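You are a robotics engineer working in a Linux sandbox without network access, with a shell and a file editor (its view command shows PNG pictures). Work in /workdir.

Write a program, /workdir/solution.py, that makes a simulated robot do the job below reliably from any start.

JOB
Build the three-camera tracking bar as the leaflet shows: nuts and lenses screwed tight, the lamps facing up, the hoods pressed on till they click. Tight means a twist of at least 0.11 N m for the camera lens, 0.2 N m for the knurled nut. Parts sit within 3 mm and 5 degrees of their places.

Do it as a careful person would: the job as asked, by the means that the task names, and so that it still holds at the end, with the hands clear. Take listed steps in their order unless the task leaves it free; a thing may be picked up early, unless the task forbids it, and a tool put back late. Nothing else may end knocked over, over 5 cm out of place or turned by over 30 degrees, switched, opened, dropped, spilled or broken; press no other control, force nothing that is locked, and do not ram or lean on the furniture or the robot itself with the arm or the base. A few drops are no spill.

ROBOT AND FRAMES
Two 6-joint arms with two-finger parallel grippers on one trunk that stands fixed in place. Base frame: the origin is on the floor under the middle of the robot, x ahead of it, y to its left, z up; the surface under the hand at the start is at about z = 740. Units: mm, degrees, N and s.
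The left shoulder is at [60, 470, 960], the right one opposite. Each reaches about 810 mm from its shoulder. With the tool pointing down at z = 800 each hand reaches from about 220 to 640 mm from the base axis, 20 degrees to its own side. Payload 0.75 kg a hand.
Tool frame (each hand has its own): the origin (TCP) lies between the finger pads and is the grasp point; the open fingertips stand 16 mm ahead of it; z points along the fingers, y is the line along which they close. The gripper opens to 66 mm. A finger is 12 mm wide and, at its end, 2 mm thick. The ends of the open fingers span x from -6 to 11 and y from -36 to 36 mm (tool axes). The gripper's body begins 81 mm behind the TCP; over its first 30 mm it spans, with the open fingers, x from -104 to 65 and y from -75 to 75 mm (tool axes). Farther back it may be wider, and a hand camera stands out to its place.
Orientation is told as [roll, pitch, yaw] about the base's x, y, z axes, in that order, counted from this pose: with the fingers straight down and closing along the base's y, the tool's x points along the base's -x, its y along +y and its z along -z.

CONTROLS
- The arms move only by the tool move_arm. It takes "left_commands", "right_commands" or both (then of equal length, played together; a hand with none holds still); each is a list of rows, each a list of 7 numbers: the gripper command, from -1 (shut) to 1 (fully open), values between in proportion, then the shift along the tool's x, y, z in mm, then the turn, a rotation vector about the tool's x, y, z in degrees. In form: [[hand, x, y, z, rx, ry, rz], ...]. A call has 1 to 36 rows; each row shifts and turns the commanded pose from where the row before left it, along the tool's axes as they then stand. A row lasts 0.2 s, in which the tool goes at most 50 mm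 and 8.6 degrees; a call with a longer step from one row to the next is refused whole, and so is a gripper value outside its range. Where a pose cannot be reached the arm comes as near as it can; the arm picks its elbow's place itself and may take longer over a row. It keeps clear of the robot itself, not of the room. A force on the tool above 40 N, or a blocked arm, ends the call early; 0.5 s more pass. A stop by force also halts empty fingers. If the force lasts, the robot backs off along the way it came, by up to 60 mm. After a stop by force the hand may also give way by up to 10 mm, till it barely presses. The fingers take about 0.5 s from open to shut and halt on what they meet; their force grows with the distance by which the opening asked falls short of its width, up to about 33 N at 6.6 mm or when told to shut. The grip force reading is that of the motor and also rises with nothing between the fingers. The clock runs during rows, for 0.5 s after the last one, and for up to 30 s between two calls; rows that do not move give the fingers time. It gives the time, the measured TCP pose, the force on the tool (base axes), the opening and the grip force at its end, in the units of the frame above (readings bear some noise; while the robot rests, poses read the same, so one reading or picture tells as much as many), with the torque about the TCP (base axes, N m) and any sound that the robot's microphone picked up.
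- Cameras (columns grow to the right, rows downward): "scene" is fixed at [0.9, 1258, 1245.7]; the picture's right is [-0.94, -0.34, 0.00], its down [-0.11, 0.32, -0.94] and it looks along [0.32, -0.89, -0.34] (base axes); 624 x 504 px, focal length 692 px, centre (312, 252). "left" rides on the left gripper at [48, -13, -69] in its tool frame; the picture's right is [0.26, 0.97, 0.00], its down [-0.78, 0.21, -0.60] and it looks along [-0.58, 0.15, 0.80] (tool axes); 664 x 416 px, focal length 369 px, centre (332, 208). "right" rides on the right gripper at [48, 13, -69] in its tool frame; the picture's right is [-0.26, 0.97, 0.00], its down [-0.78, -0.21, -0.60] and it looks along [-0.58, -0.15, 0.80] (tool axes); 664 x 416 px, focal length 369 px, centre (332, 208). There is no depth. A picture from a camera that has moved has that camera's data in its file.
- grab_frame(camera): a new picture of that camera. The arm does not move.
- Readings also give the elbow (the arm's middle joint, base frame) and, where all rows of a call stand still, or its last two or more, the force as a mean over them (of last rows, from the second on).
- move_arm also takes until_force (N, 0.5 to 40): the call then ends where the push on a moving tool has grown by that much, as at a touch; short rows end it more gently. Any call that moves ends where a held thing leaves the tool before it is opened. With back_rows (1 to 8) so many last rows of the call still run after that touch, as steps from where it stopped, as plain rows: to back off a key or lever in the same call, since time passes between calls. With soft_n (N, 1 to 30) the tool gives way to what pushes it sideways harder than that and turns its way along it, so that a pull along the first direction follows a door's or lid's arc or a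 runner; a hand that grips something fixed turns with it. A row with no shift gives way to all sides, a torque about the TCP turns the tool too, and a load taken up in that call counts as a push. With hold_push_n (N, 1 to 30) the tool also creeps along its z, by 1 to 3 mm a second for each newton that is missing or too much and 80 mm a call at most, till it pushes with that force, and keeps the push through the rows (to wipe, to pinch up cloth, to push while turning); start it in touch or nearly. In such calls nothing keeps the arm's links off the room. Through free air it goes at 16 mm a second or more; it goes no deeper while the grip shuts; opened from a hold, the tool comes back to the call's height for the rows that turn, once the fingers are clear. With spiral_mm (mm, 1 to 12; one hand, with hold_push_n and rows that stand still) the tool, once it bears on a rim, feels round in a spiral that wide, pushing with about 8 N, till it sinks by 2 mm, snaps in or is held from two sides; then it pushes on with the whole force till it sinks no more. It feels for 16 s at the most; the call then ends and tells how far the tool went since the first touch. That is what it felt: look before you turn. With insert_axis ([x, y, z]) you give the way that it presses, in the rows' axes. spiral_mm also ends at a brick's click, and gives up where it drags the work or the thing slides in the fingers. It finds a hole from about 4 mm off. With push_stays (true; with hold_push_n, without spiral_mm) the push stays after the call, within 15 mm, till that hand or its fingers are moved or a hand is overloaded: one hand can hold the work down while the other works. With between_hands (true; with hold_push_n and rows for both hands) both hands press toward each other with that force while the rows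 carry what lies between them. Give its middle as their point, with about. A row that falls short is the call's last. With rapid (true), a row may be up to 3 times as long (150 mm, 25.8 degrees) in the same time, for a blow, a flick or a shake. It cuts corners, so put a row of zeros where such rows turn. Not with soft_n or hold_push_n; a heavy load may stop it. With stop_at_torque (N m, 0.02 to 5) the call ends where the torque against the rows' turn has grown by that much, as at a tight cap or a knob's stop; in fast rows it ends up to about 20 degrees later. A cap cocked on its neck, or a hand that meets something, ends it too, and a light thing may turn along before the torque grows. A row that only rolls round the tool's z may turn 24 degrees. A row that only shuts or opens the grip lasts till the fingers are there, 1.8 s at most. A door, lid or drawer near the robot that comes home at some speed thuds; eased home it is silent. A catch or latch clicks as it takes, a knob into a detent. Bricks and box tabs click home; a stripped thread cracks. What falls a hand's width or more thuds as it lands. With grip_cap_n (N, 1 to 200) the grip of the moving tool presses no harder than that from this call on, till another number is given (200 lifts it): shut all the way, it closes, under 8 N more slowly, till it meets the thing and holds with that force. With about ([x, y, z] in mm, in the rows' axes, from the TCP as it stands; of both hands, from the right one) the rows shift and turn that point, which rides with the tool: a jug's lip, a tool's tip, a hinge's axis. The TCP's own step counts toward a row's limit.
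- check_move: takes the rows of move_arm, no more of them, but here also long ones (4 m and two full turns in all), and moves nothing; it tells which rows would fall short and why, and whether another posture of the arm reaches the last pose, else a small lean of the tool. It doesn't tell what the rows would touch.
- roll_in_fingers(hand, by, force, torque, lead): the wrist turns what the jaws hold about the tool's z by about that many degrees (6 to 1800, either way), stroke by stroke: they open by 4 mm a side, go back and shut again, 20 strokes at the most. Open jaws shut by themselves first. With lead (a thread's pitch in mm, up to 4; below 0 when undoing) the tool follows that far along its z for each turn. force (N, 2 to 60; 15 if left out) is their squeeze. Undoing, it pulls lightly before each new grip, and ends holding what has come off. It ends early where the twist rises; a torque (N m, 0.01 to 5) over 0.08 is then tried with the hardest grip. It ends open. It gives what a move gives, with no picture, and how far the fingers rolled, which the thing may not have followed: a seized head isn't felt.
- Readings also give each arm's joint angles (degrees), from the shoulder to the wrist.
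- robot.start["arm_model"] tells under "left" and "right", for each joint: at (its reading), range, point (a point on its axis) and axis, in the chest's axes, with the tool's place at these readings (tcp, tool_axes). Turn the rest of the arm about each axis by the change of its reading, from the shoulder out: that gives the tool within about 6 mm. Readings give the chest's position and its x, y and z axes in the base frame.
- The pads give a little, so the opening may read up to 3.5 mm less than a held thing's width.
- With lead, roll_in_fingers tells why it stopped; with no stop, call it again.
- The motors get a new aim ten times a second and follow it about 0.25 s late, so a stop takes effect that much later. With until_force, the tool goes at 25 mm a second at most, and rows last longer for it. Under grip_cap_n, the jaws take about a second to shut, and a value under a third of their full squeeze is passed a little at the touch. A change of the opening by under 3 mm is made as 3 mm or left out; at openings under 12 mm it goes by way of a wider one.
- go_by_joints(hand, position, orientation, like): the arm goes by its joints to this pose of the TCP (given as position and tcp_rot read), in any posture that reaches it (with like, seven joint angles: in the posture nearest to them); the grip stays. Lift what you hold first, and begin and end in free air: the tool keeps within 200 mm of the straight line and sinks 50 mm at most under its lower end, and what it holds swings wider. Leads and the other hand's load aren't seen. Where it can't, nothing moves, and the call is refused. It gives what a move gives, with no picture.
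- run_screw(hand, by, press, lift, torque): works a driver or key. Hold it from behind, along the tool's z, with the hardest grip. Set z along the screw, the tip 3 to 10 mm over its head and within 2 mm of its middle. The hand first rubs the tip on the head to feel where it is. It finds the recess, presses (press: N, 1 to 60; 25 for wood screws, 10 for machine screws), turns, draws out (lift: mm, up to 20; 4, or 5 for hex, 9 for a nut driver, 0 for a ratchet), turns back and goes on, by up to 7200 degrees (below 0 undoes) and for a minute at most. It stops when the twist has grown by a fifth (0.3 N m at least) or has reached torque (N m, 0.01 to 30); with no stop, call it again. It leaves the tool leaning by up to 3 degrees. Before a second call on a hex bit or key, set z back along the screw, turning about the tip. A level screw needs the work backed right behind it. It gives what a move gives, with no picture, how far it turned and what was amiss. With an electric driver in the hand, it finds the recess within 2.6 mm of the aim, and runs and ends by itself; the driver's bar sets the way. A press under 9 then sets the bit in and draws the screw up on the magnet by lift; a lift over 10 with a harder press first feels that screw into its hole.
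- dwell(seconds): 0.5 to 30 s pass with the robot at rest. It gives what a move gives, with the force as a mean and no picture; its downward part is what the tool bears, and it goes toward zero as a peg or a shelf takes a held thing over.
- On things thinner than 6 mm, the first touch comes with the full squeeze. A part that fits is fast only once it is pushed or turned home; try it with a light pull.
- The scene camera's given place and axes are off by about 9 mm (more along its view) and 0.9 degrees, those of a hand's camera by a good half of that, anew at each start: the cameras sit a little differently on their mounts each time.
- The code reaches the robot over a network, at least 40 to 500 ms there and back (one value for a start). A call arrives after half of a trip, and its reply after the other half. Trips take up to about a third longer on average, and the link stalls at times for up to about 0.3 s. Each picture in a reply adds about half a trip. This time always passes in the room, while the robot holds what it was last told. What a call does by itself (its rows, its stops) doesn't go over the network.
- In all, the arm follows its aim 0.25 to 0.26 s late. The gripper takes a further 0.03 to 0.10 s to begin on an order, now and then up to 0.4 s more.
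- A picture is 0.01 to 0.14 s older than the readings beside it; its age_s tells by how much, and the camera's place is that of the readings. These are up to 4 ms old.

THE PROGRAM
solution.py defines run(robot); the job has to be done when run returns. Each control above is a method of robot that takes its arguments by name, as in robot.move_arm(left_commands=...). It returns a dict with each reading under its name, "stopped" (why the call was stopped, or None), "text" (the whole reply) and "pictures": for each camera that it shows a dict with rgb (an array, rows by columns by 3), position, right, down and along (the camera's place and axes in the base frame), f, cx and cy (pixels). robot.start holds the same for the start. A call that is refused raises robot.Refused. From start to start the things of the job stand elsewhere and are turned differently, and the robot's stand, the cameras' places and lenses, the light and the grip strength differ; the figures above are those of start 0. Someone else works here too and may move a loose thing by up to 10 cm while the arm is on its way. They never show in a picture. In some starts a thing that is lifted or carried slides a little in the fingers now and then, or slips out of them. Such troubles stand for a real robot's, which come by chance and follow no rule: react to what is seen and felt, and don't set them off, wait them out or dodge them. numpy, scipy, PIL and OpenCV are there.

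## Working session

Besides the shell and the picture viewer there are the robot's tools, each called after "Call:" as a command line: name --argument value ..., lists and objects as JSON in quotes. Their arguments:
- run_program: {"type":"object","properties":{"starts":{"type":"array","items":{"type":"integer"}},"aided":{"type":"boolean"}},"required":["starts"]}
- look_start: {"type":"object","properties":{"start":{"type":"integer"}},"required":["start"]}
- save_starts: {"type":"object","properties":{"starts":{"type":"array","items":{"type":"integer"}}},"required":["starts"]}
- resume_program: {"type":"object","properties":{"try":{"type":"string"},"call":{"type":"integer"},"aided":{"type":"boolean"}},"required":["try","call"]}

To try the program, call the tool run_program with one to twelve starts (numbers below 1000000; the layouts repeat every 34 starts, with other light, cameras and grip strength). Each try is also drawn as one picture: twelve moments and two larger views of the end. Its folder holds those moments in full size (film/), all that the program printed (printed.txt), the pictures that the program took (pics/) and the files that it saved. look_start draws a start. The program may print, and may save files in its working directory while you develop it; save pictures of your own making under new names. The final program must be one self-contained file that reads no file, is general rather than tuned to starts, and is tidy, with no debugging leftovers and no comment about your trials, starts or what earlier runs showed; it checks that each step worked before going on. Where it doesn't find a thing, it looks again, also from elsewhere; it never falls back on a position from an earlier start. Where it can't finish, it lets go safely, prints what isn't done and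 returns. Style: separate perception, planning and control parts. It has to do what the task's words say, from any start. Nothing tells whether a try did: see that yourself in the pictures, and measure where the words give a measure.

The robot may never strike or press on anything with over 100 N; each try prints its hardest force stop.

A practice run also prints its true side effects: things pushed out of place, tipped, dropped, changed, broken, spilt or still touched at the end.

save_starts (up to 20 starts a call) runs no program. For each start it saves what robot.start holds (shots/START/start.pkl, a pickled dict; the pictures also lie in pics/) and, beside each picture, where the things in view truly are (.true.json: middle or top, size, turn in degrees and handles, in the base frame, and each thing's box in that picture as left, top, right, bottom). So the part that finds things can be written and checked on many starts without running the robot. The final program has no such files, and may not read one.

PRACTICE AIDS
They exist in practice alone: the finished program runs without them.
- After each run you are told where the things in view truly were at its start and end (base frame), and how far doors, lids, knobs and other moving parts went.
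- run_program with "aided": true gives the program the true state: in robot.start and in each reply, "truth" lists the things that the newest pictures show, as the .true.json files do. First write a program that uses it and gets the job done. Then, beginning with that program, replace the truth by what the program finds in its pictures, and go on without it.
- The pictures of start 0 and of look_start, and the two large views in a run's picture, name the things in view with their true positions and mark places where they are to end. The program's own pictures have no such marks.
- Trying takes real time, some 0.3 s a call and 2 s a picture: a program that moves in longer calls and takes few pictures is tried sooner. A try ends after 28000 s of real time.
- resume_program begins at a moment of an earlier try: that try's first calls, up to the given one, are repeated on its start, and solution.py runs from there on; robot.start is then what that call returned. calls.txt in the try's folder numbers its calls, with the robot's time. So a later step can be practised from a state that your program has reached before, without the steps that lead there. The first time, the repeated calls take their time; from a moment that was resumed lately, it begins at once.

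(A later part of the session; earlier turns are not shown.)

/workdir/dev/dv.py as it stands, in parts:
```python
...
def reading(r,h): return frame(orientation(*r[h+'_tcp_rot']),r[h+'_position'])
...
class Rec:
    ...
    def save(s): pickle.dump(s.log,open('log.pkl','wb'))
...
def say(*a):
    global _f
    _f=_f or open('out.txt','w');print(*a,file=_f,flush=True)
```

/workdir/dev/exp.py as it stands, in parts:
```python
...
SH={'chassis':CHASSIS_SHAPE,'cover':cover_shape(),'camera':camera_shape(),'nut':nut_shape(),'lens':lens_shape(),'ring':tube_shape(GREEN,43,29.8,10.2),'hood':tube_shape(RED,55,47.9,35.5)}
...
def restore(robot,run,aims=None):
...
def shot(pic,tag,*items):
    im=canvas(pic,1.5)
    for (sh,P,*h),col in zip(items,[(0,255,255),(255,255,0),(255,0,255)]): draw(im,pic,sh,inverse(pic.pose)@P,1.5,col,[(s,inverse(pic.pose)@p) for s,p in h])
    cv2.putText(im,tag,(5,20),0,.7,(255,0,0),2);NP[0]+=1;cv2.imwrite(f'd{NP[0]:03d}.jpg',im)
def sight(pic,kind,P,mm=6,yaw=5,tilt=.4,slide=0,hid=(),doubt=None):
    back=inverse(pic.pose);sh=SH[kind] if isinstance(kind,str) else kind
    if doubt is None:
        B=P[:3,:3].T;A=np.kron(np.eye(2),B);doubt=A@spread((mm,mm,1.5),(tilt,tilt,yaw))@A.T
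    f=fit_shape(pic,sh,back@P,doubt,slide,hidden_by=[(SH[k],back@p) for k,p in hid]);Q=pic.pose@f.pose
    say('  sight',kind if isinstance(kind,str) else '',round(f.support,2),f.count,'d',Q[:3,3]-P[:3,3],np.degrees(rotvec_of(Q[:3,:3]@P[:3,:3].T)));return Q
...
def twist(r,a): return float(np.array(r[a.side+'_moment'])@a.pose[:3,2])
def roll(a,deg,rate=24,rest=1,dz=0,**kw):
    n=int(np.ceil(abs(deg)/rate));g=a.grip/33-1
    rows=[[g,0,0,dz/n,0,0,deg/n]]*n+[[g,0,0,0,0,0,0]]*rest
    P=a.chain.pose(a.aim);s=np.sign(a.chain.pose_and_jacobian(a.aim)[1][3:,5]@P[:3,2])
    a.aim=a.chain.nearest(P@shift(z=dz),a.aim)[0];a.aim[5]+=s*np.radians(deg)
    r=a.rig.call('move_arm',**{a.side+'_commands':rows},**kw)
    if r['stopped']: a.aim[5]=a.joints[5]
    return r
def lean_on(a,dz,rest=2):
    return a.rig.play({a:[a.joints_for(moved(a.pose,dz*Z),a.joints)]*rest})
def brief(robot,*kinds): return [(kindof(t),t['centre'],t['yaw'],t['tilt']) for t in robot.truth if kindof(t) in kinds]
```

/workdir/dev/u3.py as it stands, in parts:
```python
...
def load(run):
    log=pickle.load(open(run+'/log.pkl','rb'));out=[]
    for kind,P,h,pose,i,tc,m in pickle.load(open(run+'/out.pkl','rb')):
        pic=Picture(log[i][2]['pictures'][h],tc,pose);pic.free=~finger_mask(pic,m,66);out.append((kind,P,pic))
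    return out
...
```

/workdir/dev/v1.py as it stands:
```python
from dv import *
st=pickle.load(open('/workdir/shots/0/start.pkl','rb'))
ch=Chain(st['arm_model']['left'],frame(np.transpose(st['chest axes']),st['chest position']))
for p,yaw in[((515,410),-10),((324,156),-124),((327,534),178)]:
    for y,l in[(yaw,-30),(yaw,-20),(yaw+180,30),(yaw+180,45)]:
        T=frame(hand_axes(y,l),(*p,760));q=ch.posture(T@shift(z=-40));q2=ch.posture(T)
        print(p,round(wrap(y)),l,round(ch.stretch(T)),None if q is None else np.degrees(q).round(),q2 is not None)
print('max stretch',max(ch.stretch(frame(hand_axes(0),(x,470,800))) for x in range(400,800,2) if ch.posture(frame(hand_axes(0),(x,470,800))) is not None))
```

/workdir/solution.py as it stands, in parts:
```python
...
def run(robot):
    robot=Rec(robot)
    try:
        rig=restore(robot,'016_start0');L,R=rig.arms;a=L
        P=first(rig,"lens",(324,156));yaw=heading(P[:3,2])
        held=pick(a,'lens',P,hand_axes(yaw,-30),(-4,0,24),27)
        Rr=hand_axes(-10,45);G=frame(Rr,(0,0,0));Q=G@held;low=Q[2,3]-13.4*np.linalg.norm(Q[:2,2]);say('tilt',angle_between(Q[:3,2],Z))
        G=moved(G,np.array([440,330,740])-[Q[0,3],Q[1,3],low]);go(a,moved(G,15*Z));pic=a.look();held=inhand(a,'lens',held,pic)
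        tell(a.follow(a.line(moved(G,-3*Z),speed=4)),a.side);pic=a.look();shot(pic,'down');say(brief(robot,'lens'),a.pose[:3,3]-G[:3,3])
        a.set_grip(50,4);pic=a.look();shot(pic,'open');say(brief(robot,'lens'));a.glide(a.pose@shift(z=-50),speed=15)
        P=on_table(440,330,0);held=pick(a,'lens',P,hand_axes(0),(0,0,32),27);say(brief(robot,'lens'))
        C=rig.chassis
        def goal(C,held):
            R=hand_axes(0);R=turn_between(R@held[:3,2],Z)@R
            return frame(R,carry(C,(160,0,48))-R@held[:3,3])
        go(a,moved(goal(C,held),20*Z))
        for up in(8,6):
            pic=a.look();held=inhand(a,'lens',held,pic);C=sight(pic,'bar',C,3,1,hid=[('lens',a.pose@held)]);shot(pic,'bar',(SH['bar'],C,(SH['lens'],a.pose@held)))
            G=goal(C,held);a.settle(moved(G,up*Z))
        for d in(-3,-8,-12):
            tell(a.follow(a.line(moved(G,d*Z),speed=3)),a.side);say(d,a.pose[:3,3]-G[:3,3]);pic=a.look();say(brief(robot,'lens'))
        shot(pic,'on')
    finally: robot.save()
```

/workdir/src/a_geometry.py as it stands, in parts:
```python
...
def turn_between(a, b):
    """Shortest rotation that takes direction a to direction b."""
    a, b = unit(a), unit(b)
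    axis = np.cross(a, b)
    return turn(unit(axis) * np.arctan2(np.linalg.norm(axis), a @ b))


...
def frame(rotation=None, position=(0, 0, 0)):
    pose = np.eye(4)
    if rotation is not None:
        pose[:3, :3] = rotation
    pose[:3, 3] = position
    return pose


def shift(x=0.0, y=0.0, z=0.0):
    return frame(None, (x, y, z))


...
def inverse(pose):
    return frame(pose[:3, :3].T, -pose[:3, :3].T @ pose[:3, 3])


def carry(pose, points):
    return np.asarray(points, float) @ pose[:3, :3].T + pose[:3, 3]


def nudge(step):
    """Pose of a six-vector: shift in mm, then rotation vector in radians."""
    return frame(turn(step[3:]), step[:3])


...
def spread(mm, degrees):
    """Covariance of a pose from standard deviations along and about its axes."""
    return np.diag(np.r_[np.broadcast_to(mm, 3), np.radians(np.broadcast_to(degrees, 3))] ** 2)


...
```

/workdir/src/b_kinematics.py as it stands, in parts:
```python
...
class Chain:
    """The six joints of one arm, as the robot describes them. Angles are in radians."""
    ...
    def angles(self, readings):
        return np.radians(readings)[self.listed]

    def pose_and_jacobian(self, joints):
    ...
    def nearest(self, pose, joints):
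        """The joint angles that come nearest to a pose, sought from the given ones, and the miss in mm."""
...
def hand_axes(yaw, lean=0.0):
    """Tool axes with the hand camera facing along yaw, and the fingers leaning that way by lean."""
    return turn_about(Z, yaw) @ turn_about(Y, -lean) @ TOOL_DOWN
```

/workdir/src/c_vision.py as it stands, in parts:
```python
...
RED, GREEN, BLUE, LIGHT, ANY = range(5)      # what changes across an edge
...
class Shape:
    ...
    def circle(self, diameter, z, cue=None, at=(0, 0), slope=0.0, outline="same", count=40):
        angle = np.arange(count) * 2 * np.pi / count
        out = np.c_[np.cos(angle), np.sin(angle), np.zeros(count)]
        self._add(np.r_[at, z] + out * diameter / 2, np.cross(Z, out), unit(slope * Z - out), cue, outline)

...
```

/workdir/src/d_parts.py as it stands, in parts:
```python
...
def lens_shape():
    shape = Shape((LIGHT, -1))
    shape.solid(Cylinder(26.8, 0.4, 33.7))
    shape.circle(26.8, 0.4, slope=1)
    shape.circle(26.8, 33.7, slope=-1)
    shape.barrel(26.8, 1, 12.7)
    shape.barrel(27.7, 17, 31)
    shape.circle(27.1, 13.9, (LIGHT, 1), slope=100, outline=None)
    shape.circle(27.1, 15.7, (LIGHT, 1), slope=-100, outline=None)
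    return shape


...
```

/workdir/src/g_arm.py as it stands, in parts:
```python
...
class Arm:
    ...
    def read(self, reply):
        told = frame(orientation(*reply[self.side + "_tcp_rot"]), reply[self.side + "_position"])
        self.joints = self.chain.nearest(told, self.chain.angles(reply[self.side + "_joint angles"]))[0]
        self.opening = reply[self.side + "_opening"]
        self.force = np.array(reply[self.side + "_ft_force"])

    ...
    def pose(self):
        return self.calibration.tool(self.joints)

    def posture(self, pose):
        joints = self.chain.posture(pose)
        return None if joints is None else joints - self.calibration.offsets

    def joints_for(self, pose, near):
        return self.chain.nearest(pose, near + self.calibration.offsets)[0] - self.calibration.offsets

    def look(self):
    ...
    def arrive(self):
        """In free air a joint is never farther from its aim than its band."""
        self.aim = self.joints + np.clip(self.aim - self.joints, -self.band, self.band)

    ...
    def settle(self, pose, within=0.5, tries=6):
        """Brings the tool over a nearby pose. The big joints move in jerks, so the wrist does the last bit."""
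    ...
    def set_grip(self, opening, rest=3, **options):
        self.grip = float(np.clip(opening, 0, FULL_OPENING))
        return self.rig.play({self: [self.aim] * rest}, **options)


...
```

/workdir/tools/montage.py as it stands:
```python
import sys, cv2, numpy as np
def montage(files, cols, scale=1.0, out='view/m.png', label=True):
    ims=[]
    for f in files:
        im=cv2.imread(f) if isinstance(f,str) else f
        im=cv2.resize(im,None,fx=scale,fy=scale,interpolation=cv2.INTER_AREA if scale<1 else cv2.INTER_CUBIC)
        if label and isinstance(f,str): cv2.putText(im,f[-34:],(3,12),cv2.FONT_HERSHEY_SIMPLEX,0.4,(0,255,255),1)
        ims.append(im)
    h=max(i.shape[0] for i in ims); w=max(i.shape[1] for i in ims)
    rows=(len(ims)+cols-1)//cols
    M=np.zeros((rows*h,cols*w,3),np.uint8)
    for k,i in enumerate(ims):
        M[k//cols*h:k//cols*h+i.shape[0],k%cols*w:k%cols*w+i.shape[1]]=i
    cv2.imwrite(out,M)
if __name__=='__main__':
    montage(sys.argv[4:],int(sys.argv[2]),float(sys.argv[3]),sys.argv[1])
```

```bash
cd /workdir; R=$(ls -d runs/* | tail -1); cut -c1-230 $R/out.txt; tail -2 $R/calls.txt; python tools/montage.py view/m.jpg 4 0.4 $R/d0*.jpg
```

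```text
  sight lens 0.91 114 d [ 1.91  0.9  -0.04] [ 0.09 -0.06 -0.1 ]
  at grasp [-1.19  0.09  2.65]
    reply None | 180.9 [320.9, 152.4, 756.3] F [-1.7, 2.7, 4.0] M [-0.09, -0.04, 0.05] open 26.4 33.0 []
  sight lens 0.84 67 d [-0.3  -1.79  0.24] [-0.55  0.32 -0.44]
  held [18.77  0.85 11.63] [-0.86 -0.01 -0.5 ] open 26.4
tilt 14.785677225132584
97 182.9 s move_arm
98 183.2 s grab_frame
```

View /workdir/view/m.jpg

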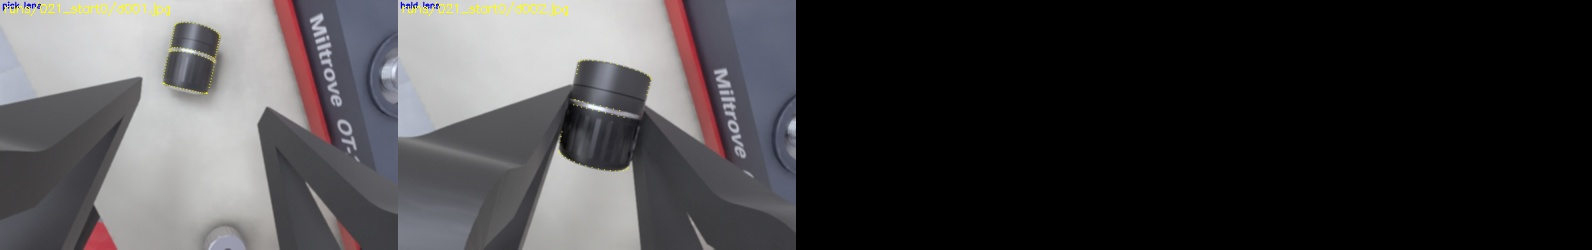

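```bash
cd /workdir; cat >> dev/v1.py <<'E'
for l in (45,-35):
  for y in range(-120,121,30):
    T=frame(hand_axes(y,l),(440,330,765));q=ch.posture(T);print(l,y,None if q is None else np.degrees(q).round())
E
cd dev; python v1.py | tail -18; cd ..; sed -i 's/hand_axes(-10,45)/hand_axes(-80,45)/' solution.py
```

```text
45 -120 [   2.   45.   94.   41.   72. -142.]
45 -90 [  -0.   37.  113.   63.   53. -140.]
45 -60 [   3.   31.  129.  101.   37. -151.]
45 -30 None
45 0 [  30.   29.  136. -138.   32.  165.]
45 30 [ 39.  33. 124. -85.  42. 145.]
45 60 [ 40.  39. 106. -54.  59. 140.]
45 90 [ 36.  47.  88. -35.  78. 145.]
45 120 [ 30.  55.  71. -21.  94. 156.]
-35 -120 [ 37.  36. 108. -47.  52. -49.]
-35 -90 [ 34.  42.  93. -31.  69. -39.]
-35 -60 [ 29.  48.  80. -18.  83. -24.]
-35 -30 [22. 52. 73. -4. 90. -6.]
-35 0 [16. 51. 75.  9. 88. 13.]
-35 30 [10. 46. 84. 22. 79. 30.]
-35 60 [ 5. 40. 98. 36. 63. 43.]
-35 90 [  4.  33. 113.  54.  45.  51.]
-35 120 [  7.  28. 126.  84.  27.  50.]
```

Call:
resume_program --try "016_start0" --call 90 --aided true

```text
start 0: the program ran to its end; ended at 238 s after 40 calls; force stops 3, the hardest at 53 N; side effects: none; picture: runs/022_start0/film.png
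truly, at the start (base frame, mm): tracker chassis middle [424.0, 107.0, 770.0], turned -91.0 degrees; tracker cover middle [542.0, 121.0, 758.0], turned 87.0 degrees; tracker camera middle [404.0, 374.0, 758.0], turned -39.0 degrees; lamp ring middle [590.0, -131.0, 745.0], turned 26.0 degrees; tracker camera middle [615.0, 406.0, 758.0], turned -26.0 degrees; lamp ring middle [282.0, -210.0, 745.0], turned 139.0 degrees; tracker camera middle [643.0, 161.0, 758.0], turned 141.0 degrees; lamp ring middle [421.0, -179.0, 745.0], turned -154.0 degrees; camera lens middle [515.0, 410.0, 754.0], turned -10.0 degrees; lens hood middle [327.0, -50.0, 758.0], turned 59.0 degrees; camera lens middle [327.0, 534.0, 754.0], turned 178.0 degrees; lens hood middle [522.0, -312.0, 758.0], turned 26.0 degrees; camera lens middle [324.0, 156.0, 754.0], turned -124.0 degrees; lens hood middle [385.0, -335.0, 758.0], turned -90.0 degrees; knurled nut middle [299.0, 31.0, 748.0], turned 46.0 degrees; knurled nut middle [341.0, 329.0, 748.0], turned -160.0 degrees
truly, at the end (base frame, mm): tracker chassis middle [424.0, 107.0, 770.0], turned -90.0 degrees; tracker cover middle [425.0, 107.0, 769.0], turned 90.0 degrees; tracker camera middle [425.0, 267.0, 769.0], turned 0.0 degrees; tracker camera middle [424.0, 107.0, 769.0], turned 0.0 degrees; lamp ring middle [282.0, -210.0, 745.0], turned 139.0 degrees; tracker camera middle [643.0, 161.0, 758.0], turned 141.0 degrees; lamp ring middle [421.0, -179.0, 745.0], turned -154.0 degrees; camera lens middle [515.0, 410.0, 754.0], turned -10.0 degrees; lens hood middle [327.0, -50.0, 758.0], turned 59.0 degrees; camera lens middle [327.0, 534.0, 754.0], turned 178.0 degrees; lens hood middle [522.0, -312.0, 758.0], turned 26.0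 degrees; camera lens middle [442.0, 339.0, 757.0], turned 101.0 degrees; lens hood middle [385.0, -335.0, 758.0], turned -90.0 degrees; knurled nut middle [299.0, 31.0, 748.0], turned 46.0 degrees; knurled nut middle [341.0, 329.0, 748.0], turned -160.0 degrees; tracker leaflet middle [804.0, 152.0, 873.0], turned -88.0 degrees
```

```bash
cd /workdir; R=$(ls -d runs/* | tail -1); cut -c1-230 $R/out.txt; tail -2 $R/calls.txt; python tools/montage.py view/m.jpg 4 0.4 $R/d0*.jpg
```

```text
  sight lens 0.9 116 d [1.88 0.86 0.07] [ 0.08 -0.05 -0.12]
  at grasp [-1.35 -0.15  2.69]
    reply None | 180.9 [319.9, 152.4, 756.2] F [-0.8, -0.6, 3.4] M [0.12, 0.04, 0.07] open 26.4 32.9 []
  sight lens 0.85 67 d [-0.29 -1.68  0.41] [-0.37  0.19 -0.07]
  held [19.1   0.77 11.48] [-0.87 -0.01 -0.5 ] open 26.4
tilt 15.077922515870164
  sight lens 0.71 67 d [-0.17  0.02 -0.06] [0.34 0.33 0.06]
  held [19.18  0.61 11.47] [-0.87 -0.   -0.49] open 26.4
    reply None | 192.8 [446.2, 330.4, 770.1] F [-11.5, 12.2, 23.1] M [-0.04, 0.41, -0.09] open 26.4 32.8 []
[('lens', [515.0, 410.0, 754.0], -10.0, 90), ('lens', [327.0, 534.0, 754.0], 178.0, 90), ('lens', [444.0, 331.0, 762.0], 100.0, 14)] [6.36 8.41 2.02]
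[('lens', [515.0, 410.0, 754.0], -10.0, 90), ('lens', [327.0, 534.0, 754.0], 178.0, 90), ('lens', [442.0, 339.0, 757.0], 101.0, 0)]
  sight lens 0.29 106 d [-0.28 -3.89  0.22] [-0.09  0.01 -0.  ]
  at grasp [ -0.68  -0.98 -26.91]
    reply None | 212.5 [439.4, 324.8, 800.3] F [-0.4, 0.7, 0.3] M [-0.07, -0.08, -0.04] open 0.0 25.3 ['stops so far: 3, the hardest at 53 N']
  sight lens 0.16 90 d [-1.16  2.58 -0.06] [ 1.99  0.59 -0.  ]
  held [ 2.83  2.69 58.89] [-0.03 -0.04 -1.  ] open 0.0
[('lens', [515.0, 410.0, 754.0], -10.0, 90), ('lens', [327.0, 534.0, 754.0], 178.0, 90), ('lens', [442.0, 339.0, 757.0], 101.0, 0)]
  sight lens 0.12 91 d [-1.16  0.85  0.25] [ 0.64  0.34 -0.03]
  held [ 3.98  3.53 58.58] [-0.03 -0.05 -1.  ] open 0.0
  sight bar 0.8 126 d [-0.81  0.25  1.31] [-0.09 -0.15  0.04]
  sight lens 0.13 91 d [0.84 0.15 0.16] [ 0.1  -1.3   0.06]
  held [ 3.13  3.68 58.43] [-0.01 -0.05 -1.  ] open 0.0
  sight bar 0.82 119 d [-0.01  0.06  0.05] [-0.17 -0.1  -0.12]
    reply None | 233.3 [429.4, 268.3, 845.8] F [-0.4, 1.3, 2.8] M [0.01, 0.1, -0.08] open 0.0 25.9 ['stops so far: 3, the hardest at 53 N']
-3 [-0.31  0.34 -2.48]
[('lens', [515.0, 410.0, 754.0], -10.0, 90), ('lens', [327.0, 534.0, 754.0], 178.0, 90), ('lens', [442.0, 339.0, 757.0], 101.0, 0)]
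    reply None | 235.6 [430.1, 267.5, 840.0] F [2.7, -0.5, 2.0] M [0.01, 0.08, -0.05] open 0.0 26.1 ['stops so far: 3, the hardest at 53 N']
-8 [ 0.37 -0.47 -8.28]
[('lens', [515.0, 410.0, 754.0], -10.0, 90), ('lens', [327.0, 534.0, 754.0], 178.0, 90), ('lens', [442.0, 339.0, 757.0], 101.0, 0)]
    reply None | 237.8 [430.3, 267.6, 836.9] F [0.9, -0.5, 4.0] M [0.02, 0.1, -0.08] open 0.0 25.8 ['stops so far: 3, the hardest at 53 N']
-12 [  0.56  -0.37 -11.38]
[('lens', [515.0, 410.0, 754.0], -10.0, 90), ('lens', [327.0, 534.0, 754.0], 178.0, 90), ('lens', [442.0, 339.0, 757.0], 101.0, 0)]
129 237.8 s move_arm
130 237.9 s grab_frame
```

View /workdir/view/m.jpg

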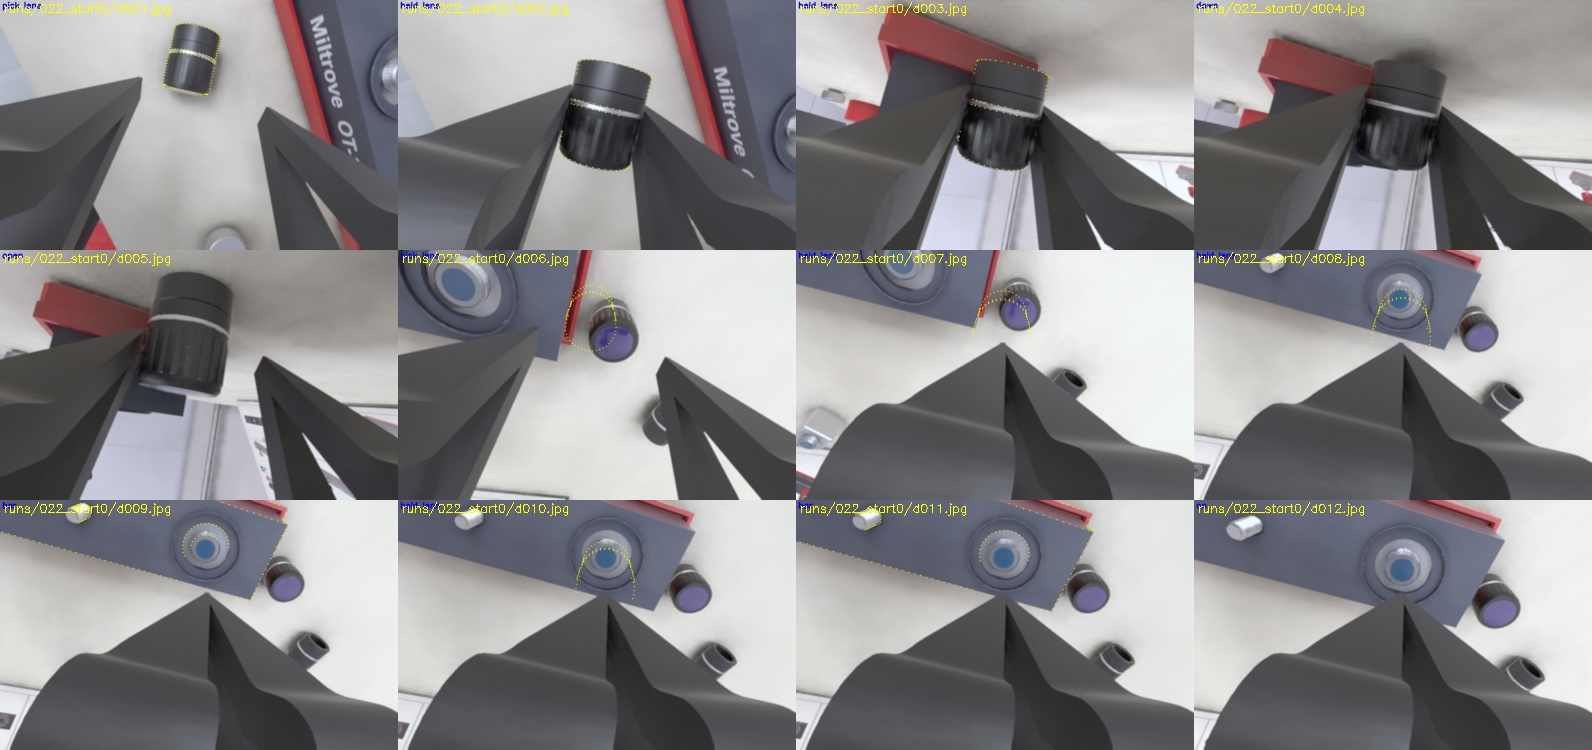

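```bash
cd /workdir; sed -i 's/440,330/420,420/g; s/hand_axes(-80,45)/hand_axes(-100,45)/' solution.py; python - <<'E'
p='/workdir/src/d_parts.py';s=open(p).read()
s=s.replace("""    shape.circle(27.1, 15.7, (LIGHT, 1), slope=-100, outline=None)
""","""    shape.circle(27.1, 15.7, (LIGHT, 1), slope=-100, outline=None)
    shape.circle(20, 33.8, (BLUE, 1))
""");open(p,'w').write(s)
E
```

```text
(no output)
```

Call:
resume_program --try "016_start0" --call 90 --aided true

```text
start 0: the program ran to its end; ended at 236 s after 38 calls; force stops 0; side effects: tr lens2 is still touched; picture: runs/023_start0/film.png
truly, at the start (base frame, mm): tracker chassis middle [424.0, 107.0, 770.0], turned -91.0 degrees; tracker cover middle [542.0, 121.0, 758.0], turned 87.0 degrees; tracker camera middle [404.0, 374.0, 758.0], turned -39.0 degrees; lamp ring middle [590.0, -131.0, 745.0], turned 26.0 degrees; tracker camera middle [615.0, 406.0, 758.0], turned -26.0 degrees; lamp ring middle [282.0, -210.0, 745.0], turned 139.0 degrees; tracker camera middle [643.0, 161.0, 758.0], turned 141.0 degrees; lamp ring middle [421.0, -179.0, 745.0], turned -154.0 degrees; camera lens middle [515.0, 410.0, 754.0], turned -10.0 degrees; lens hood middle [327.0, -50.0, 758.0], turned 59.0 degrees; camera lens middle [327.0, 534.0, 754.0], turned 178.0 degrees; lens hood middle [522.0, -312.0, 758.0], turned 26.0 degrees; camera lens middle [324.0, 156.0, 754.0], turned -124.0 degrees; lens hood middle [385.0, -335.0, 758.0], turned -90.0 degrees; knurled nut middle [299.0, 31.0, 748.0], turned 46.0 degrees; knurled nut middle [341.0, 329.0, 748.0], turned -160.0 degrees
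truly, at the end (base frame, mm): tracker chassis middle [424.0, 107.0, 770.0], turned -91.0 degrees; tracker cover middle [425.0, 106.0, 769.0], turned 89.0 degrees; tracker camera middle [426.0, 267.0, 769.0], turned -1.0 degrees; tracker camera middle [424.0, 108.0, 769.0], turned 0.0 degrees; lamp ring middle [282.0, -210.0, 745.0], turned 139.0 degrees; tracker camera middle [643.0, 161.0, 758.0], turned 141.0 degrees; lamp ring middle [421.0, -179.0, 745.0], turned -154.0 degrees; camera lens middle [515.0, 410.0, 754.0], turned -10.0 degrees; lens hood middle [327.0, -50.0, 758.0], turned 59.0 degrees; camera lens middle [327.0, 534.0, 754.0], turned 178.0 degrees; lens hood middle [522.0, -312.0, 758.0], turned 26.0 degrees; camera lens middle [426.0, 267.0, 801.0], turned 77.0 degrees; lens hood middle [385.0, -335.0, 758.0], turned -90.0 degrees; knurled nut middle [299.0, 31.0, 748.0], turned 46.0 degrees; knurled nut middle [341.0, 329.0, 748.0], turned -160.0 degrees; tracker leaflet middle [804.0, 152.0, 873.0], turned -88.0 degrees
```

```bash
cd /workdir; R=$(ls -d runs/* | tail -1); cut -c1-230 $R/out.txt | tail -n +9; tail -2 $R/calls.txt; python tools/montage.py view/m.jpg 4 0.4 $R/d00[5-9].jpg $R/d01*.jpg
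```

```text
    reply None | 192.6 [415.2, 410.0, 764.6] F [-3.7, 1.8, 14.2] M [-0.15, 0.1, 0.02] open 26.1 33.2 []
[('lens', [515.0, 410.0, 754.0], -10.0, 90), ('lens', [327.0, 534.0, 754.0], 178.0, 90), ('lens', [414.0, 412.0, 758.0], 77.0, 2)] [-2.2  -1.78 -2.79]
[('lens', [515.0, 410.0, 754.0], -10.0, 90), ('lens', [327.0, 534.0, 754.0], 178.0, 90), ('lens', [413.0, 412.0, 757.0], 77.0, 0)]
  sight lens 0.7 142 d [-4.8  -6.39  0.14] [0.02 0.12 0.  ]
  at grasp [0.8  0.35 1.33]
    reply None | 210.8 [410.9, 413.3, 771.9] F [-2.4, 1.1, 2.5] M [-0.08, -0.09, 0.0] open 26.4 32.8 []
  sight lens 0.71 102 d [ 0.08  0.68 -0.18] [0.26 0.63 0.03]
  held [-0.93  0.62 30.84] [-0.01 -0.   -1.  ] open 26.4
[('lens', [515.0, 410.0, 754.0], -10.0, 90), ('lens', [327.0, 534.0, 754.0], 178.0, 90), ('lens', [408.0, 413.0, 806.0], 77.0, 1)]
  sight lens 0.63 103 d [-0.   -0.15 -0.12] [-0.33  0.17  0.  ]
  held [-0.93  0.46 30.96] [-0.01  0.   -1.  ] open 26.4
  sight bar 0.78 136 d [-0.16 -0.61  0.22] [-0.24 -0.27  0.08]
  sight lens 0.67 103 d [ 0.15  0.04 -0.07] [ 0.05 -0.17  0.  ]
  held [-1.08  0.5  31.03] [-0.01  0.   -1.  ] open 26.4
  sight bar 0.66 110 d [0.02 0.13 0.12] [-0.03 -0.23 -0.07]
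    reply None | 231.1 [425.7, 267.2, 818.0] F [1.3, 0.3, 5.6] M [0.03, 0.15, -0.04] open 26.4 33.6 []
-3 [-0.38 -0.15 -1.71]
[('lens', [515.0, 410.0, 754.0], -10.0, 90), ('lens', [327.0, 534.0, 754.0], 178.0, 90), ('lens', [426.0, 266.0, 803.0], 76.0, 1)]
    reply None | 233.4 [425.7, 267.7, 815.6] F [-5.0, 2.1, 11.5] M [0.14, 0.38, -0.12] open 26.4 32.8 []
-8 [-0.39  0.35 -4.11]
[('lens', [515.0, 410.0, 754.0], -10.0, 90), ('lens', [327.0, 534.0, 754.0], 178.0, 90), ('lens', [426.0, 267.0, 801.0], 77.0, 0)]
    reply None | 235.8 [426.0, 267.7, 815.5] F [-4.1, 1.3, 17.6] M [0.2, 0.41, -0.03] open 26.4 33.4 []
-12 [-0.09  0.34 -4.21]
[('lens', [515.0, 410.0, 754.0], -10.0, 90), ('lens', [327.0, 534.0, 754.0], 178.0, 90), ('lens', [426.0, 267.0, 801.0], 77.0, 0)]
127 235.8 s move_arm
128 235.9 s grab_frame
```

View /workdir/view/m.jpg

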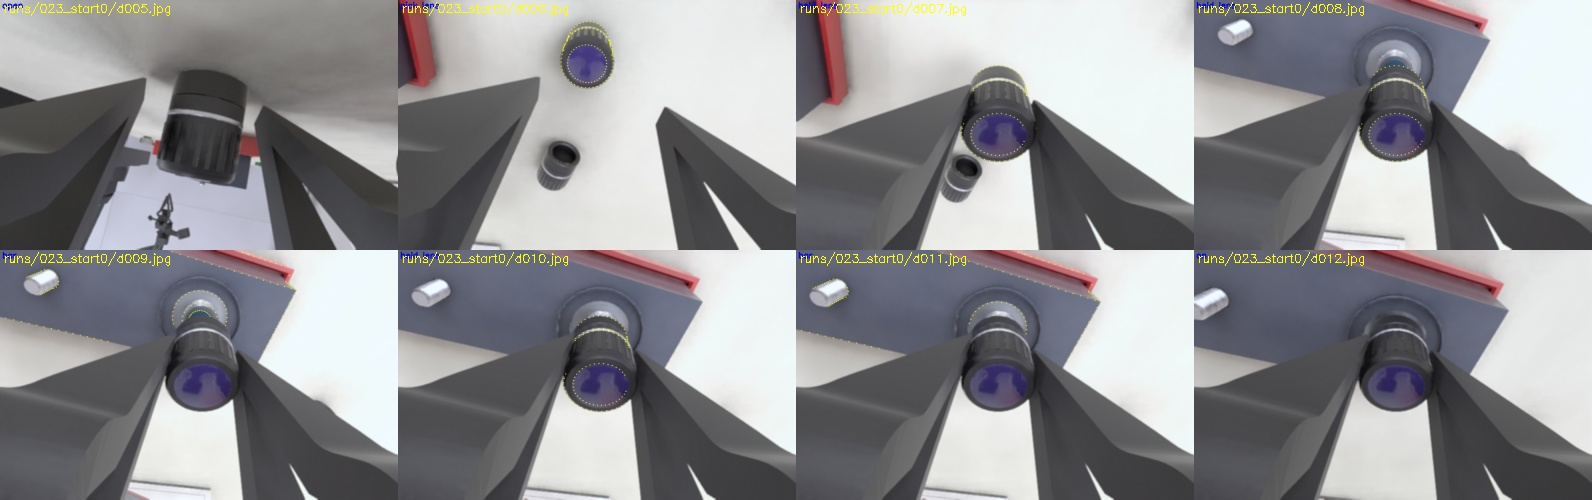

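```bash
cd /workdir
cat > solution.py <<'E'
import sys; sys.path.insert(0,'/workdir/dev')
from exp import *
def run(robot):
    robot=Rec(robot)
    try:
        rig=restore(robot,'016_start0','023_start0');L,R=rig.arms;a=L;s=-1;G=a.pose
        B=lambda:[x for x in brief(robot,'lens','chassis','camera') if abs(x[1][0]-425)<20]
        for k in range(9):
            r=roll(a,160-s*np.degrees(a.joints[5]),12,2,1,stop_at_torque=0.1);stop=r['stopped']
            say(k,r['t'],'stop',bool(stop),'j6',np.degrees(a.joints[5]).round(1),'twist',round(twist(r,a),3),'F',a.force,'at',a.pose[:3,3]-G[:3,3],a.opening)
            pic=a.look();say('   ',B())
            if stop: a.aim=a.joints.copy();break
            lean_on(a,-2);a.set_grip(38);r=roll(a,-320,24,1);say('    back',round(twist(r,a),3),a.pose[:3,3]-G[:3,3]);r=a.set_grip(0,5,grip_cap_n=12);lean_on(a,-7)
        r=a.set_grip(0,5,grip_cap_n=200);say(a.opening,r['left_finger_force'])
        for k in range(20):
            r=roll(a,3,3,3);pic=a.look()
            say(k,'lag',np.degrees(a.joints[5]-a.aim[5]).round(2),'twist',round(twist(r,a),3),[(x[0][:3],x[1][2],x[2]) for x in B()],[l for l in r['text'].split('\n') if not l.startswith(('left','right','chest','t:'))])
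        shot(pic,'end')
    finally: robot.save()
E
```

```text
(no output)
```

Call:
resume_program --try "023_start0" --call 127 --aided true

```text
start 0: the program ran to its end; ended at 317 s after 57 calls; force stops 0; side effects: tr lens2 is still touched; picture: runs/024_start0/film.png
truly, at the start (base frame, mm): tracker chassis middle [424.0, 107.0, 770.0], turned -91.0 degrees; tracker cover middle [542.0, 121.0, 758.0], turned 87.0 degrees; tracker camera middle [404.0, 374.0, 758.0], turned -39.0 degrees; lamp ring middle [590.0, -131.0, 745.0], turned 26.0 degrees; tracker camera middle [615.0, 406.0, 758.0], turned -26.0 degrees; lamp ring middle [282.0, -210.0, 745.0], turned 139.0 degrees; tracker camera middle [643.0, 161.0, 758.0], turned 141.0 degrees; lamp ring middle [421.0, -179.0, 745.0], turned -154.0 degrees; camera lens middle [515.0, 410.0, 754.0], turned -10.0 degrees; lens hood middle [327.0, -50.0, 758.0], turned 59.0 degrees; camera lens middle [327.0, 534.0, 754.0], turned 178.0 degrees; lens hood middle [522.0, -312.0, 758.0], turned 26.0 degrees; camera lens middle [324.0, 156.0, 754.0], turned -124.0 degrees; lens hood middle [385.0, -335.0, 758.0], turned -90.0 degrees; knurled nut middle [299.0, 31.0, 748.0], turned 46.0 degrees; knurled nut middle [341.0, 329.0, 748.0], turned -160.0 degrees
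truly, at the end (base frame, mm): tracker chassis middle [424.0, 107.0, 770.0], turned -91.0 degrees; tracker cover middle [425.0, 107.0, 769.0], turned 89.0 degrees; tracker camera middle [427.0, 266.0, 770.0], turned -1.0 degrees; tracker camera middle [424.0, 108.0, 769.0], turned 0.0 degrees; lamp ring middle [282.0, -210.0, 745.0], turned 139.0 degrees; tracker camera middle [643.0, 161.0, 758.0], turned 141.0 degrees; lamp ring middle [421.0, -179.0, 745.0], turned -154.0 degrees; camera lens middle [515.0, 410.0, 754.0], turned -10.0 degrees; lens hood middle [327.0, -50.0, 758.0], turned 59.0 degrees; camera lens middle [327.0, 534.0, 754.0], turned 178.0 degrees; lens hood middle [522.0, -312.0, 758.0], turned 26.0 degrees; camera lens middle [428.0, 265.0, 800.0], turned 178.0 degrees; lens hood middle [385.0, -335.0, 758.0], turned -90.0 degrees; knurled nut middle [299.0, 31.0, 748.0], turned 46.0 degrees; knurled nut middle [341.0, 329.0, 748.0], turned -160.0 degrees; tracker leaflet middle [804.0, 152.0, 873.0], turned -88.0 degrees
```

```bash
cd /workdir; R=$(ls -d runs/* | tail -1); cut -c1-230 $R/out.txt; tail -2 $R/calls.txt
```

```text
restored at 235.8 235.8
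0 242.5 stop False j6 -159.3 twist -0.191 F [-6.3  2.8 19.4] at [ 0.6 -0.3 -1. ] 26.4
    [('chassis', [424.0, 107.0, 770.0], -91.0, 0), ('camera', [426.0, 267.0, 770.0], -1.0, 1), ('camera', [424.0, 108.0, 769.0], 0.0, 0), ('lens', [426.0, 267.0, 801.0], -110.0, 1)]
    back 0.078 [ 2.39 -0.01 -1.3 ]
1 265.4 stop False j6 -160.1 twist -0.111 F [-4.2  1.2  3.1] at [ 2.48 -1.11 -5.6 ] 27.0
    [('chassis', [424.0, 107.0, 770.0], -91.0, 0), ('camera', [426.0, 267.0, 770.0], -1.0, 1), ('camera', [424.0, 108.0, 769.0], 0.0, 0), ('lens', [426.0, 266.0, 800.0], -67.0, 1)]
    back 0.112 [ 4.68 -1.41 -5.09]
2 280.1 stop True j6 88.8 twist 0.081 F [ 1.  -0.4  0.5] at [-2.82 -7.72 -6.41] 24.6
    [('chassis', [424.0, 107.0, 770.0], -91.0, 0), ('camera', [426.0, 267.0, 770.0], 0.0, 2), ('camera', [424.0, 108.0, 769.0], 0.0, 0), ('lens', [427.0, 267.0, 800.0], -123.0, 2)]
24.0 33.0
0 lag 0.38 twist -0.09 [('cha', 770.0, -91.0), ('cam', 770.0, -1.0), ('cam', 769.0, 0.0), ('len', 800.0, -125.0)] []
1 lag 0.73 twist -0.131 [('cha', 770.0, -91.0), ('cam', 770.0, -1.0), ('cam', 769.0, 0.0), ('len', 800.0, -128.0)] []
2 lag 0.46 twist -0.151 [('cha', 770.0, -91.0), ('cam', 770.0, -1.0), ('cam', 769.0, 0.0), ('len', 800.0, -131.0)] []
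3 lag 0.25 twist -0.14 [('cha', 770.0, -91.0), ('cam', 770.0, -1.0), ('cam', 769.0, 0.0), ('len', 800.0, -134.0)] []
4 lag 0.19 twist -0.129 [('cha', 770.0, -91.0), ('cam', 770.0, -1.0), ('cam', 769.0, 0.0), ('len', 800.0, -137.0)] []
5 lag 0.63 twist -0.24 [('cha', 770.0, -91.0), ('cam', 770.0, -1.0), ('cam', 769.0, 0.0), ('len', 800.0, -140.0)] []
6 lag 0.7 twist -0.21 [('cha', 770.0, -91.0), ('cam', 770.0, -1.0), ('cam', 769.0, 0.0), ('len', 800.0, -143.0)] []
7 lag 0.42 twist -0.21 [('cha', 770.0, -91.0), ('cam', 770.0, -1.0), ('cam', 769.0, 0.0), ('len', 800.0, -146.0)] []
8 lag 0.59 twist -0.2 [('cha', 770.0, -91.0), ('cam', 770.0, -1.0), ('cam', 769.0, 0.0), ('len', 800.0, -149.0)] []
9 lag 0.35 twist -0.21 [('cha', 770.0, -91.0), ('cam', 770.0, -1.0), ('cam', 769.0, 0.0), ('len', 800.0, -152.0)] []
10 lag 0.24 twist -0.15 [('cha', 770.0, -91.0), ('cam', 770.0, -1.0), ('cam', 769.0, 0.0), ('len', 800.0, -155.0)] []
11 lag 0.62 twist -0.23 [('cha', 770.0, -91.0), ('cam', 770.0, -1.0), ('cam', 769.0, 0.0), ('len', 800.0, -158.0)] []
12 lag 0.12 twist -0.131 [('cha', 770.0, -91.0), ('cam', 770.0, -1.0), ('cam', 769.0, 0.0), ('len', 800.0, -161.0)] []
13 lag 0.51 twist -0.271 [('cha', 770.0, -91.0), ('cam', 770.0, -1.0), ('cam', 769.0, 0.0), ('len', 800.0, -164.0)] []
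14 lag -0.27 twist -0.191 [('cha', 770.0, -91.0), ('cam', 770.0, -1.0), ('cam', 769.0, 0.0), ('len', 800.0, -167.0)] []
15 lag 0.47 twist -0.251 [('cha', 770.0, -91.0), ('cam', 770.0, -1.0), ('cam', 769.0, 0.0), ('len', 800.0, -170.0)] []
16 lag -0.08 twist -0.13 [('cha', 770.0, -91.0), ('cam', 770.0, -1.0), ('cam', 769.0, 0.0), ('len', 800.0, -173.0)] []
17 lag 0.69 twist -0.24 [('cha', 770.0, -91.0), ('cam', 770.0, -1.0), ('cam', 769.0, 0.0), ('len', 800.0, -176.0)] []
18 lag 0.13 twist -0.141 [('cha', 770.0, -91.0), ('cam', 770.0, -1.0), ('cam', 769.0, 0.0), ('len', 800.0, -179.0)] []
19 lag 0.6 twist -0.22 [('cha', 770.0, -91.0), ('cam', 770.0, -1.0), ('cam', 769.0, 0.0), ('len', 800.0, 178.0)] []
183 316.5 s move_arm
184 316.6 s grab_frame
```

```bash
cd /workdir; cat > dev/v2.py <<'E'
from dv import *
import sys
def table(runs,side):
    out=[];T=None
    for run,upto in runs:
        log=pickle.load(open(f'/workdir/runs/{run}/log.pkl','rb'))
        if T is None:
            st=log[0][2];ch=Chain(st['arm_model'][side],frame(np.transpose(st['chest axes']),st['chest position']));T=reading(st,side);aim=ch.angles(st[side+'_joint angles'])
        for n,k,r in log:
            if n!='move_arm': continue
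            if r['t']>upto: break
            for row in k.get(side+'_commands',[]):
                T=T@nudge(np.r_[row[1:4],np.radians(row[4:])]);aim=ch.nearest(T,aim)[0]
            q=ch.nearest(reading(r,side),ch.angles(r[side+'_joint angles']))[0]
            if r['stopped']: T=reading(r,side);aim=q;continue
            J=ch.pose_and_jacobian(q)[1];w=np.r_[np.array(r.get(side+'_mean force',r[side+'_ft_force']))/1000,r[side+'_moment']]
            out.append(np.r_[r['t'],np.degrees(q),np.degrees(aim-q),-J.T@w,side+'_commands' in k])
    return np.array(out)
if __name__=='__main__':
  for runs in([('016_start0',167.2),('018_start0',1e9)],):
    for side in('left','right'):
        D=table(runs,side)
        for j in range(6):
            A=np.c_[D[:,7+j],np.ones(len(D))];c=np.linalg.lstsq(A,D[:,13+j],rcond=None)[0];res=D[:,13+j]-A@c
            print(side,j,'K Nm/deg %.3f off %.3f res %.3f (=%.3f deg)'%(*c,res.std(),res.std()/abs(c[0])),'gap pct',np.percentile(D[:,7+j],[5,25,50,75,95]),'corr with q',[round(np.corrcoef(res,D[:,1+i])[0,1],1) for i in range(6)])
E
cd dev; python v2.py; ls ../runs
```

```text
left 0 K Nm/deg 0.808 off -0.018 res 0.325 (=0.402 deg) gap pct [-0.28 -0.18 -0.12  0.06  0.21] corr with q [np.float64(-0.1), np.float64(-0.2), np.float64(0.2), np.float64(-0.3), np.float64(0.1), np.float64(0.1)]
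left 1 K Nm/deg 2.326 off -0.055 res 1.135 (=0.488 deg) gap pct [-1.04 -0.15 -0.03  0.33  0.77] corr with q [np.float64(-0.3), np.float64(-0.0), np.float64(-0.0), np.float64(-0.2), np.float64(0.1), np.float64(0.2)]
left 2 K Nm/deg 2.387 off -0.411 res 1.204 (=0.504 deg) gap pct [-0.5  -0.29 -0.14  0.28  0.55] corr with q [np.float64(-0.1), np.float64(-0.4), np.float64(0.5), np.float64(-0.3), np.float64(-0.1), np.float64(0.2)]
left 3 K Nm/deg 0.110 off 0.043 res 0.157 (=1.425 deg) gap pct [-0.75 -0.29 -0.11  0.11  0.46] corr with q [np.float64(-0.3), np.float64(0.1), np.float64(-0.1), np.float64(0.4), np.float64(-0.1), np.float64(-0.0)]
left 4 K Nm/deg 0.613 off -0.266 res 0.790 (=1.289 deg) gap pct [-0.66 -0.34 -0.13  0.15  0.32] corr with q [np.float64(-0.2), np.float64(-0.4), np.float64(0.4), np.float64(-0.3), np.float64(-0.1), np.float64(0.3)]
left 5 K Nm/deg 0.085 off 0.008 res 0.068 (=0.802 deg) gap pct [-0.63 -0.17  0.05  0.23  0.51] corr with q [np.float64(0.1), np.float64(0.1), np.float64(-0.2), np.float64(-0.1), np.float64(0.2), np.float64(0.4)]
right 0 K Nm/deg -0.082 off 0.026 res 0.189 (=2.293 deg) gap pct [0.05 0.17 0.26 0.49 0.61] corr with q [np.float64(0.4), np.float64(0.5), np.float64(-0.5), np.float64(-0.4), np.float64(-0.2), np.float64(0.5)]
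right 1 K Nm/deg 0.114 off -0.021 res 0.221 (=1.941 deg) gap pct [-0.59 -0.2  -0.07  0.1   0.11] corr with q [np.float64(0.1), np.float64(0.1), np.float64(-0.1), np.float64(-0.2), np.float64(-0.1), np.float64(0.2)]
right 2 K Nm/deg -0.569 off 0.002 res 0.781 (=1.373 deg) gap pct [-0.52 -0.5  -0.49 -0.15  0.22] corr with q [np.float64(-0.6), np.float64(-0.6), np.float64(0.6), np.float64(0.5), np.float64(0.4), np.float64(-0.5)]
right 3 K Nm/deg 0.081 off 0.050 res 0.099 (=1.225 deg) gap pct [-1.57 -1.48 -1.21 -1.12 -0.48] corr with q [np.float64(0.1), np.float64(0.1), np.float64(-0.1), np.float64(-0.1), np.float64(0.1), np.float64(0.2)]
right 4 K Nm/deg 1.480 off -0.270 res 0.439 (=0.296 deg) gap pct [-0.11  0.03  0.27  0.53  0.58] corr with q [np.float64(-0.4), np.float64(-0.4), np.float64(0.4), np.float64(0.3), np.float64(0.2), np.float64(-0.3)]
right 5 K Nm/deg -0.025 off -0.000 res 0.029 (=1.166 deg) gap pct [0.37 0.72 0.94 1.06 1.2 ] corr with q [np.float64(0.3), np.float64(0.3), np.float64(-0.3), np.float64(-0.3), np.float64(-0.0), np.float64(0.4)]
003_start0
004_start0
005_start0
006_start1
006_start2
006_start3
006_start4
006_start5
006_start6
007_start1
007_start4
008_start1
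009_start1
010_start1
011_start1
012_start1
013_start1
014_start1
015_start1
016_start0
017_start0
018_start0
019_start0
020_start0
021_start0
022_start0
023_start0
024_start0
```

```bash
cd /workdir; cat >> dev/exp.py <<'E'
def over(a,p):
    R=a.pose[:3,:3];return frame(turn_between(R[:,2],-Z)@R,p)
def sounds(r): return [l for l in r['text'].split('\n') if not l.startswith(('left','right','chest','t:'))]
def screw(robot,a,C,kind,x,h,steps=20,cap=20):
    B=lambda:[(y[0][:3],*y[1:]) for y in brief(robot,kind,'chassis') if abs(y[1][0]-425)<20]
    stop=None
    for k in range(12):
        r=roll(a,160+np.degrees(a.joints[5]),16,2,1,stop_at_torque=0.12);stop=r['stopped'];p=carry(C,(x,0,h))
        say(k,r['t'],'stop',bool(stop),'j6',np.degrees(a.joints[5]).round(1),'twist',round(twist(r,a),3),'F',a.force,'at',a.pose[:3,3]-p,a.opening,sounds(r) if not stop else '')
        a.aim=a.joints_for(over(a,a.pose[:3,3]),a.joints);a.set_grip(46);r=roll(a,np.degrees(a.joints[5])-160,24,1);a.arrive();say('    back',round(twist(r,a),3),a.pose[:3,3]-p)
        pic=a.look();say('   ',B());P=sight(pic,kind,C@shift(x,0,43 if kind=='lens' else 47),doubt=spread((2,2,3),.3));C=sight(pic,'bar',C,3,1,hid=[(kind,P)]);say('    rel',(inverse(C)@P)[:3,3]);shot(pic,'s',(SH[kind],P),(SH['bar'],C,(SH[kind],P)))
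        p=np.r_[P[:2,3],carry(C,(x,0,h))[2]];n=len(robot.log);ok=a.settle(over(a,p),0.7);say('    settled',ok,(len(robot.log)-n)//2,a.pose[:3,3]-p)
        r=a.set_grip(0,5,grip_cap_n=200 if stop else cap)
        if stop: break
    for k in range(steps):
        r=roll(a,4,4,2);pic=a.look()
        say(k,'lag',np.degrees(a.joints[5]-a.aim[5]).round(2),'twist',round(twist(r,a),3),B(),sounds(r))
    return C
E
cat > solution.py <<'E'
import sys; sys.path.insert(0,'/workdir/dev')
from exp import *
def run(robot):
    robot=Rec(robot)
    try:
        rig=restore(robot,'016_start0','023_start0');L,R=rig.arms;a=L
        screw(robot,a,rig.chassis,'lens',160,70)
    finally: robot.save()
E
```

```text
(no output)
```

Call:
resume_program --try "023_start0" --call 127 --aided true

```text
start 0: the program ran to its end; ended at 348 s after 74 calls; force stops 0; side effects: tr lens2 is still touched; picture: runs/025_start0/film.png
truly, at the start (base frame, mm): tracker chassis middle [424.0, 107.0, 770.0], turned -91.0 degrees; tracker cover middle [542.0, 121.0, 758.0], turned 87.0 degrees; tracker camera middle [404.0, 374.0, 758.0], turned -39.0 degrees; lamp ring middle [590.0, -131.0, 745.0], turned 26.0 degrees; tracker camera middle [615.0, 406.0, 758.0], turned -26.0 degrees; lamp ring middle [282.0, -210.0, 745.0], turned 139.0 degrees; tracker camera middle [643.0, 161.0, 758.0], turned 141.0 degrees; lamp ring middle [421.0, -179.0, 745.0], turned -154.0 degrees; camera lens middle [515.0, 410.0, 754.0], turned -10.0 degrees; lens hood middle [327.0, -50.0, 758.0], turned 59.0 degrees; camera lens middle [327.0, 534.0, 754.0], turned 178.0 degrees; lens hood middle [522.0, -312.0, 758.0], turned 26.0 degrees; camera lens middle [324.0, 156.0,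 754.0], turned -124.0 degrees; lens hood middle [385.0, -335.0, 758.0], turned -90.0 degrees; knurled nut middle [299.0, 31.0, 748.0], turned 46.0 degrees; knurled nut middle [341.0, 329.0, 748.0], turned -160.0 degrees
truly, at the end (base frame, mm): tracker chassis middle [424.0, 107.0, 770.0], turned -91.0 degrees; tracker cover middle [425.0, 108.0, 769.0], turned 90.0 degrees; tracker camera middle [426.0, 268.0, 770.0], turned -2.0 degrees; tracker camera middle [424.0, 108.0, 769.0], turned 0.0 degrees; lamp ring middle [282.0, -210.0, 745.0], turned 139.0 degrees; tracker camera middle [643.0, 161.0, 758.0], turned 141.0 degrees; lamp ring middle [421.0, -179.0, 745.0], turned -154.0 degrees; camera lens middle [515.0, 410.0, 754.0], turned -10.0 degrees; lens hood middle [327.0, -50.0, 758.0], turned 59.0 degrees; camera lens middle [327.0, 534.0, 754.0], turned 178.0 degrees; lens hood middle [522.0, -312.0, 758.0], turned 26.0 degrees; camera lens middle [428.0, 268.0, 799.0], turned 75.0 degrees; lens hood middle [385.0, -335.0, 758.0], turned -90.0 degrees; knurled nut middle [299.0, 31.0, 748.0], turned 46.0 degrees; knurled nut middle [341.0, 329.0, 748.0], turned -160.0 degrees; tracker leaflet middle [804.0, 152.0, 873.0], turned -88.0 degrees
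```

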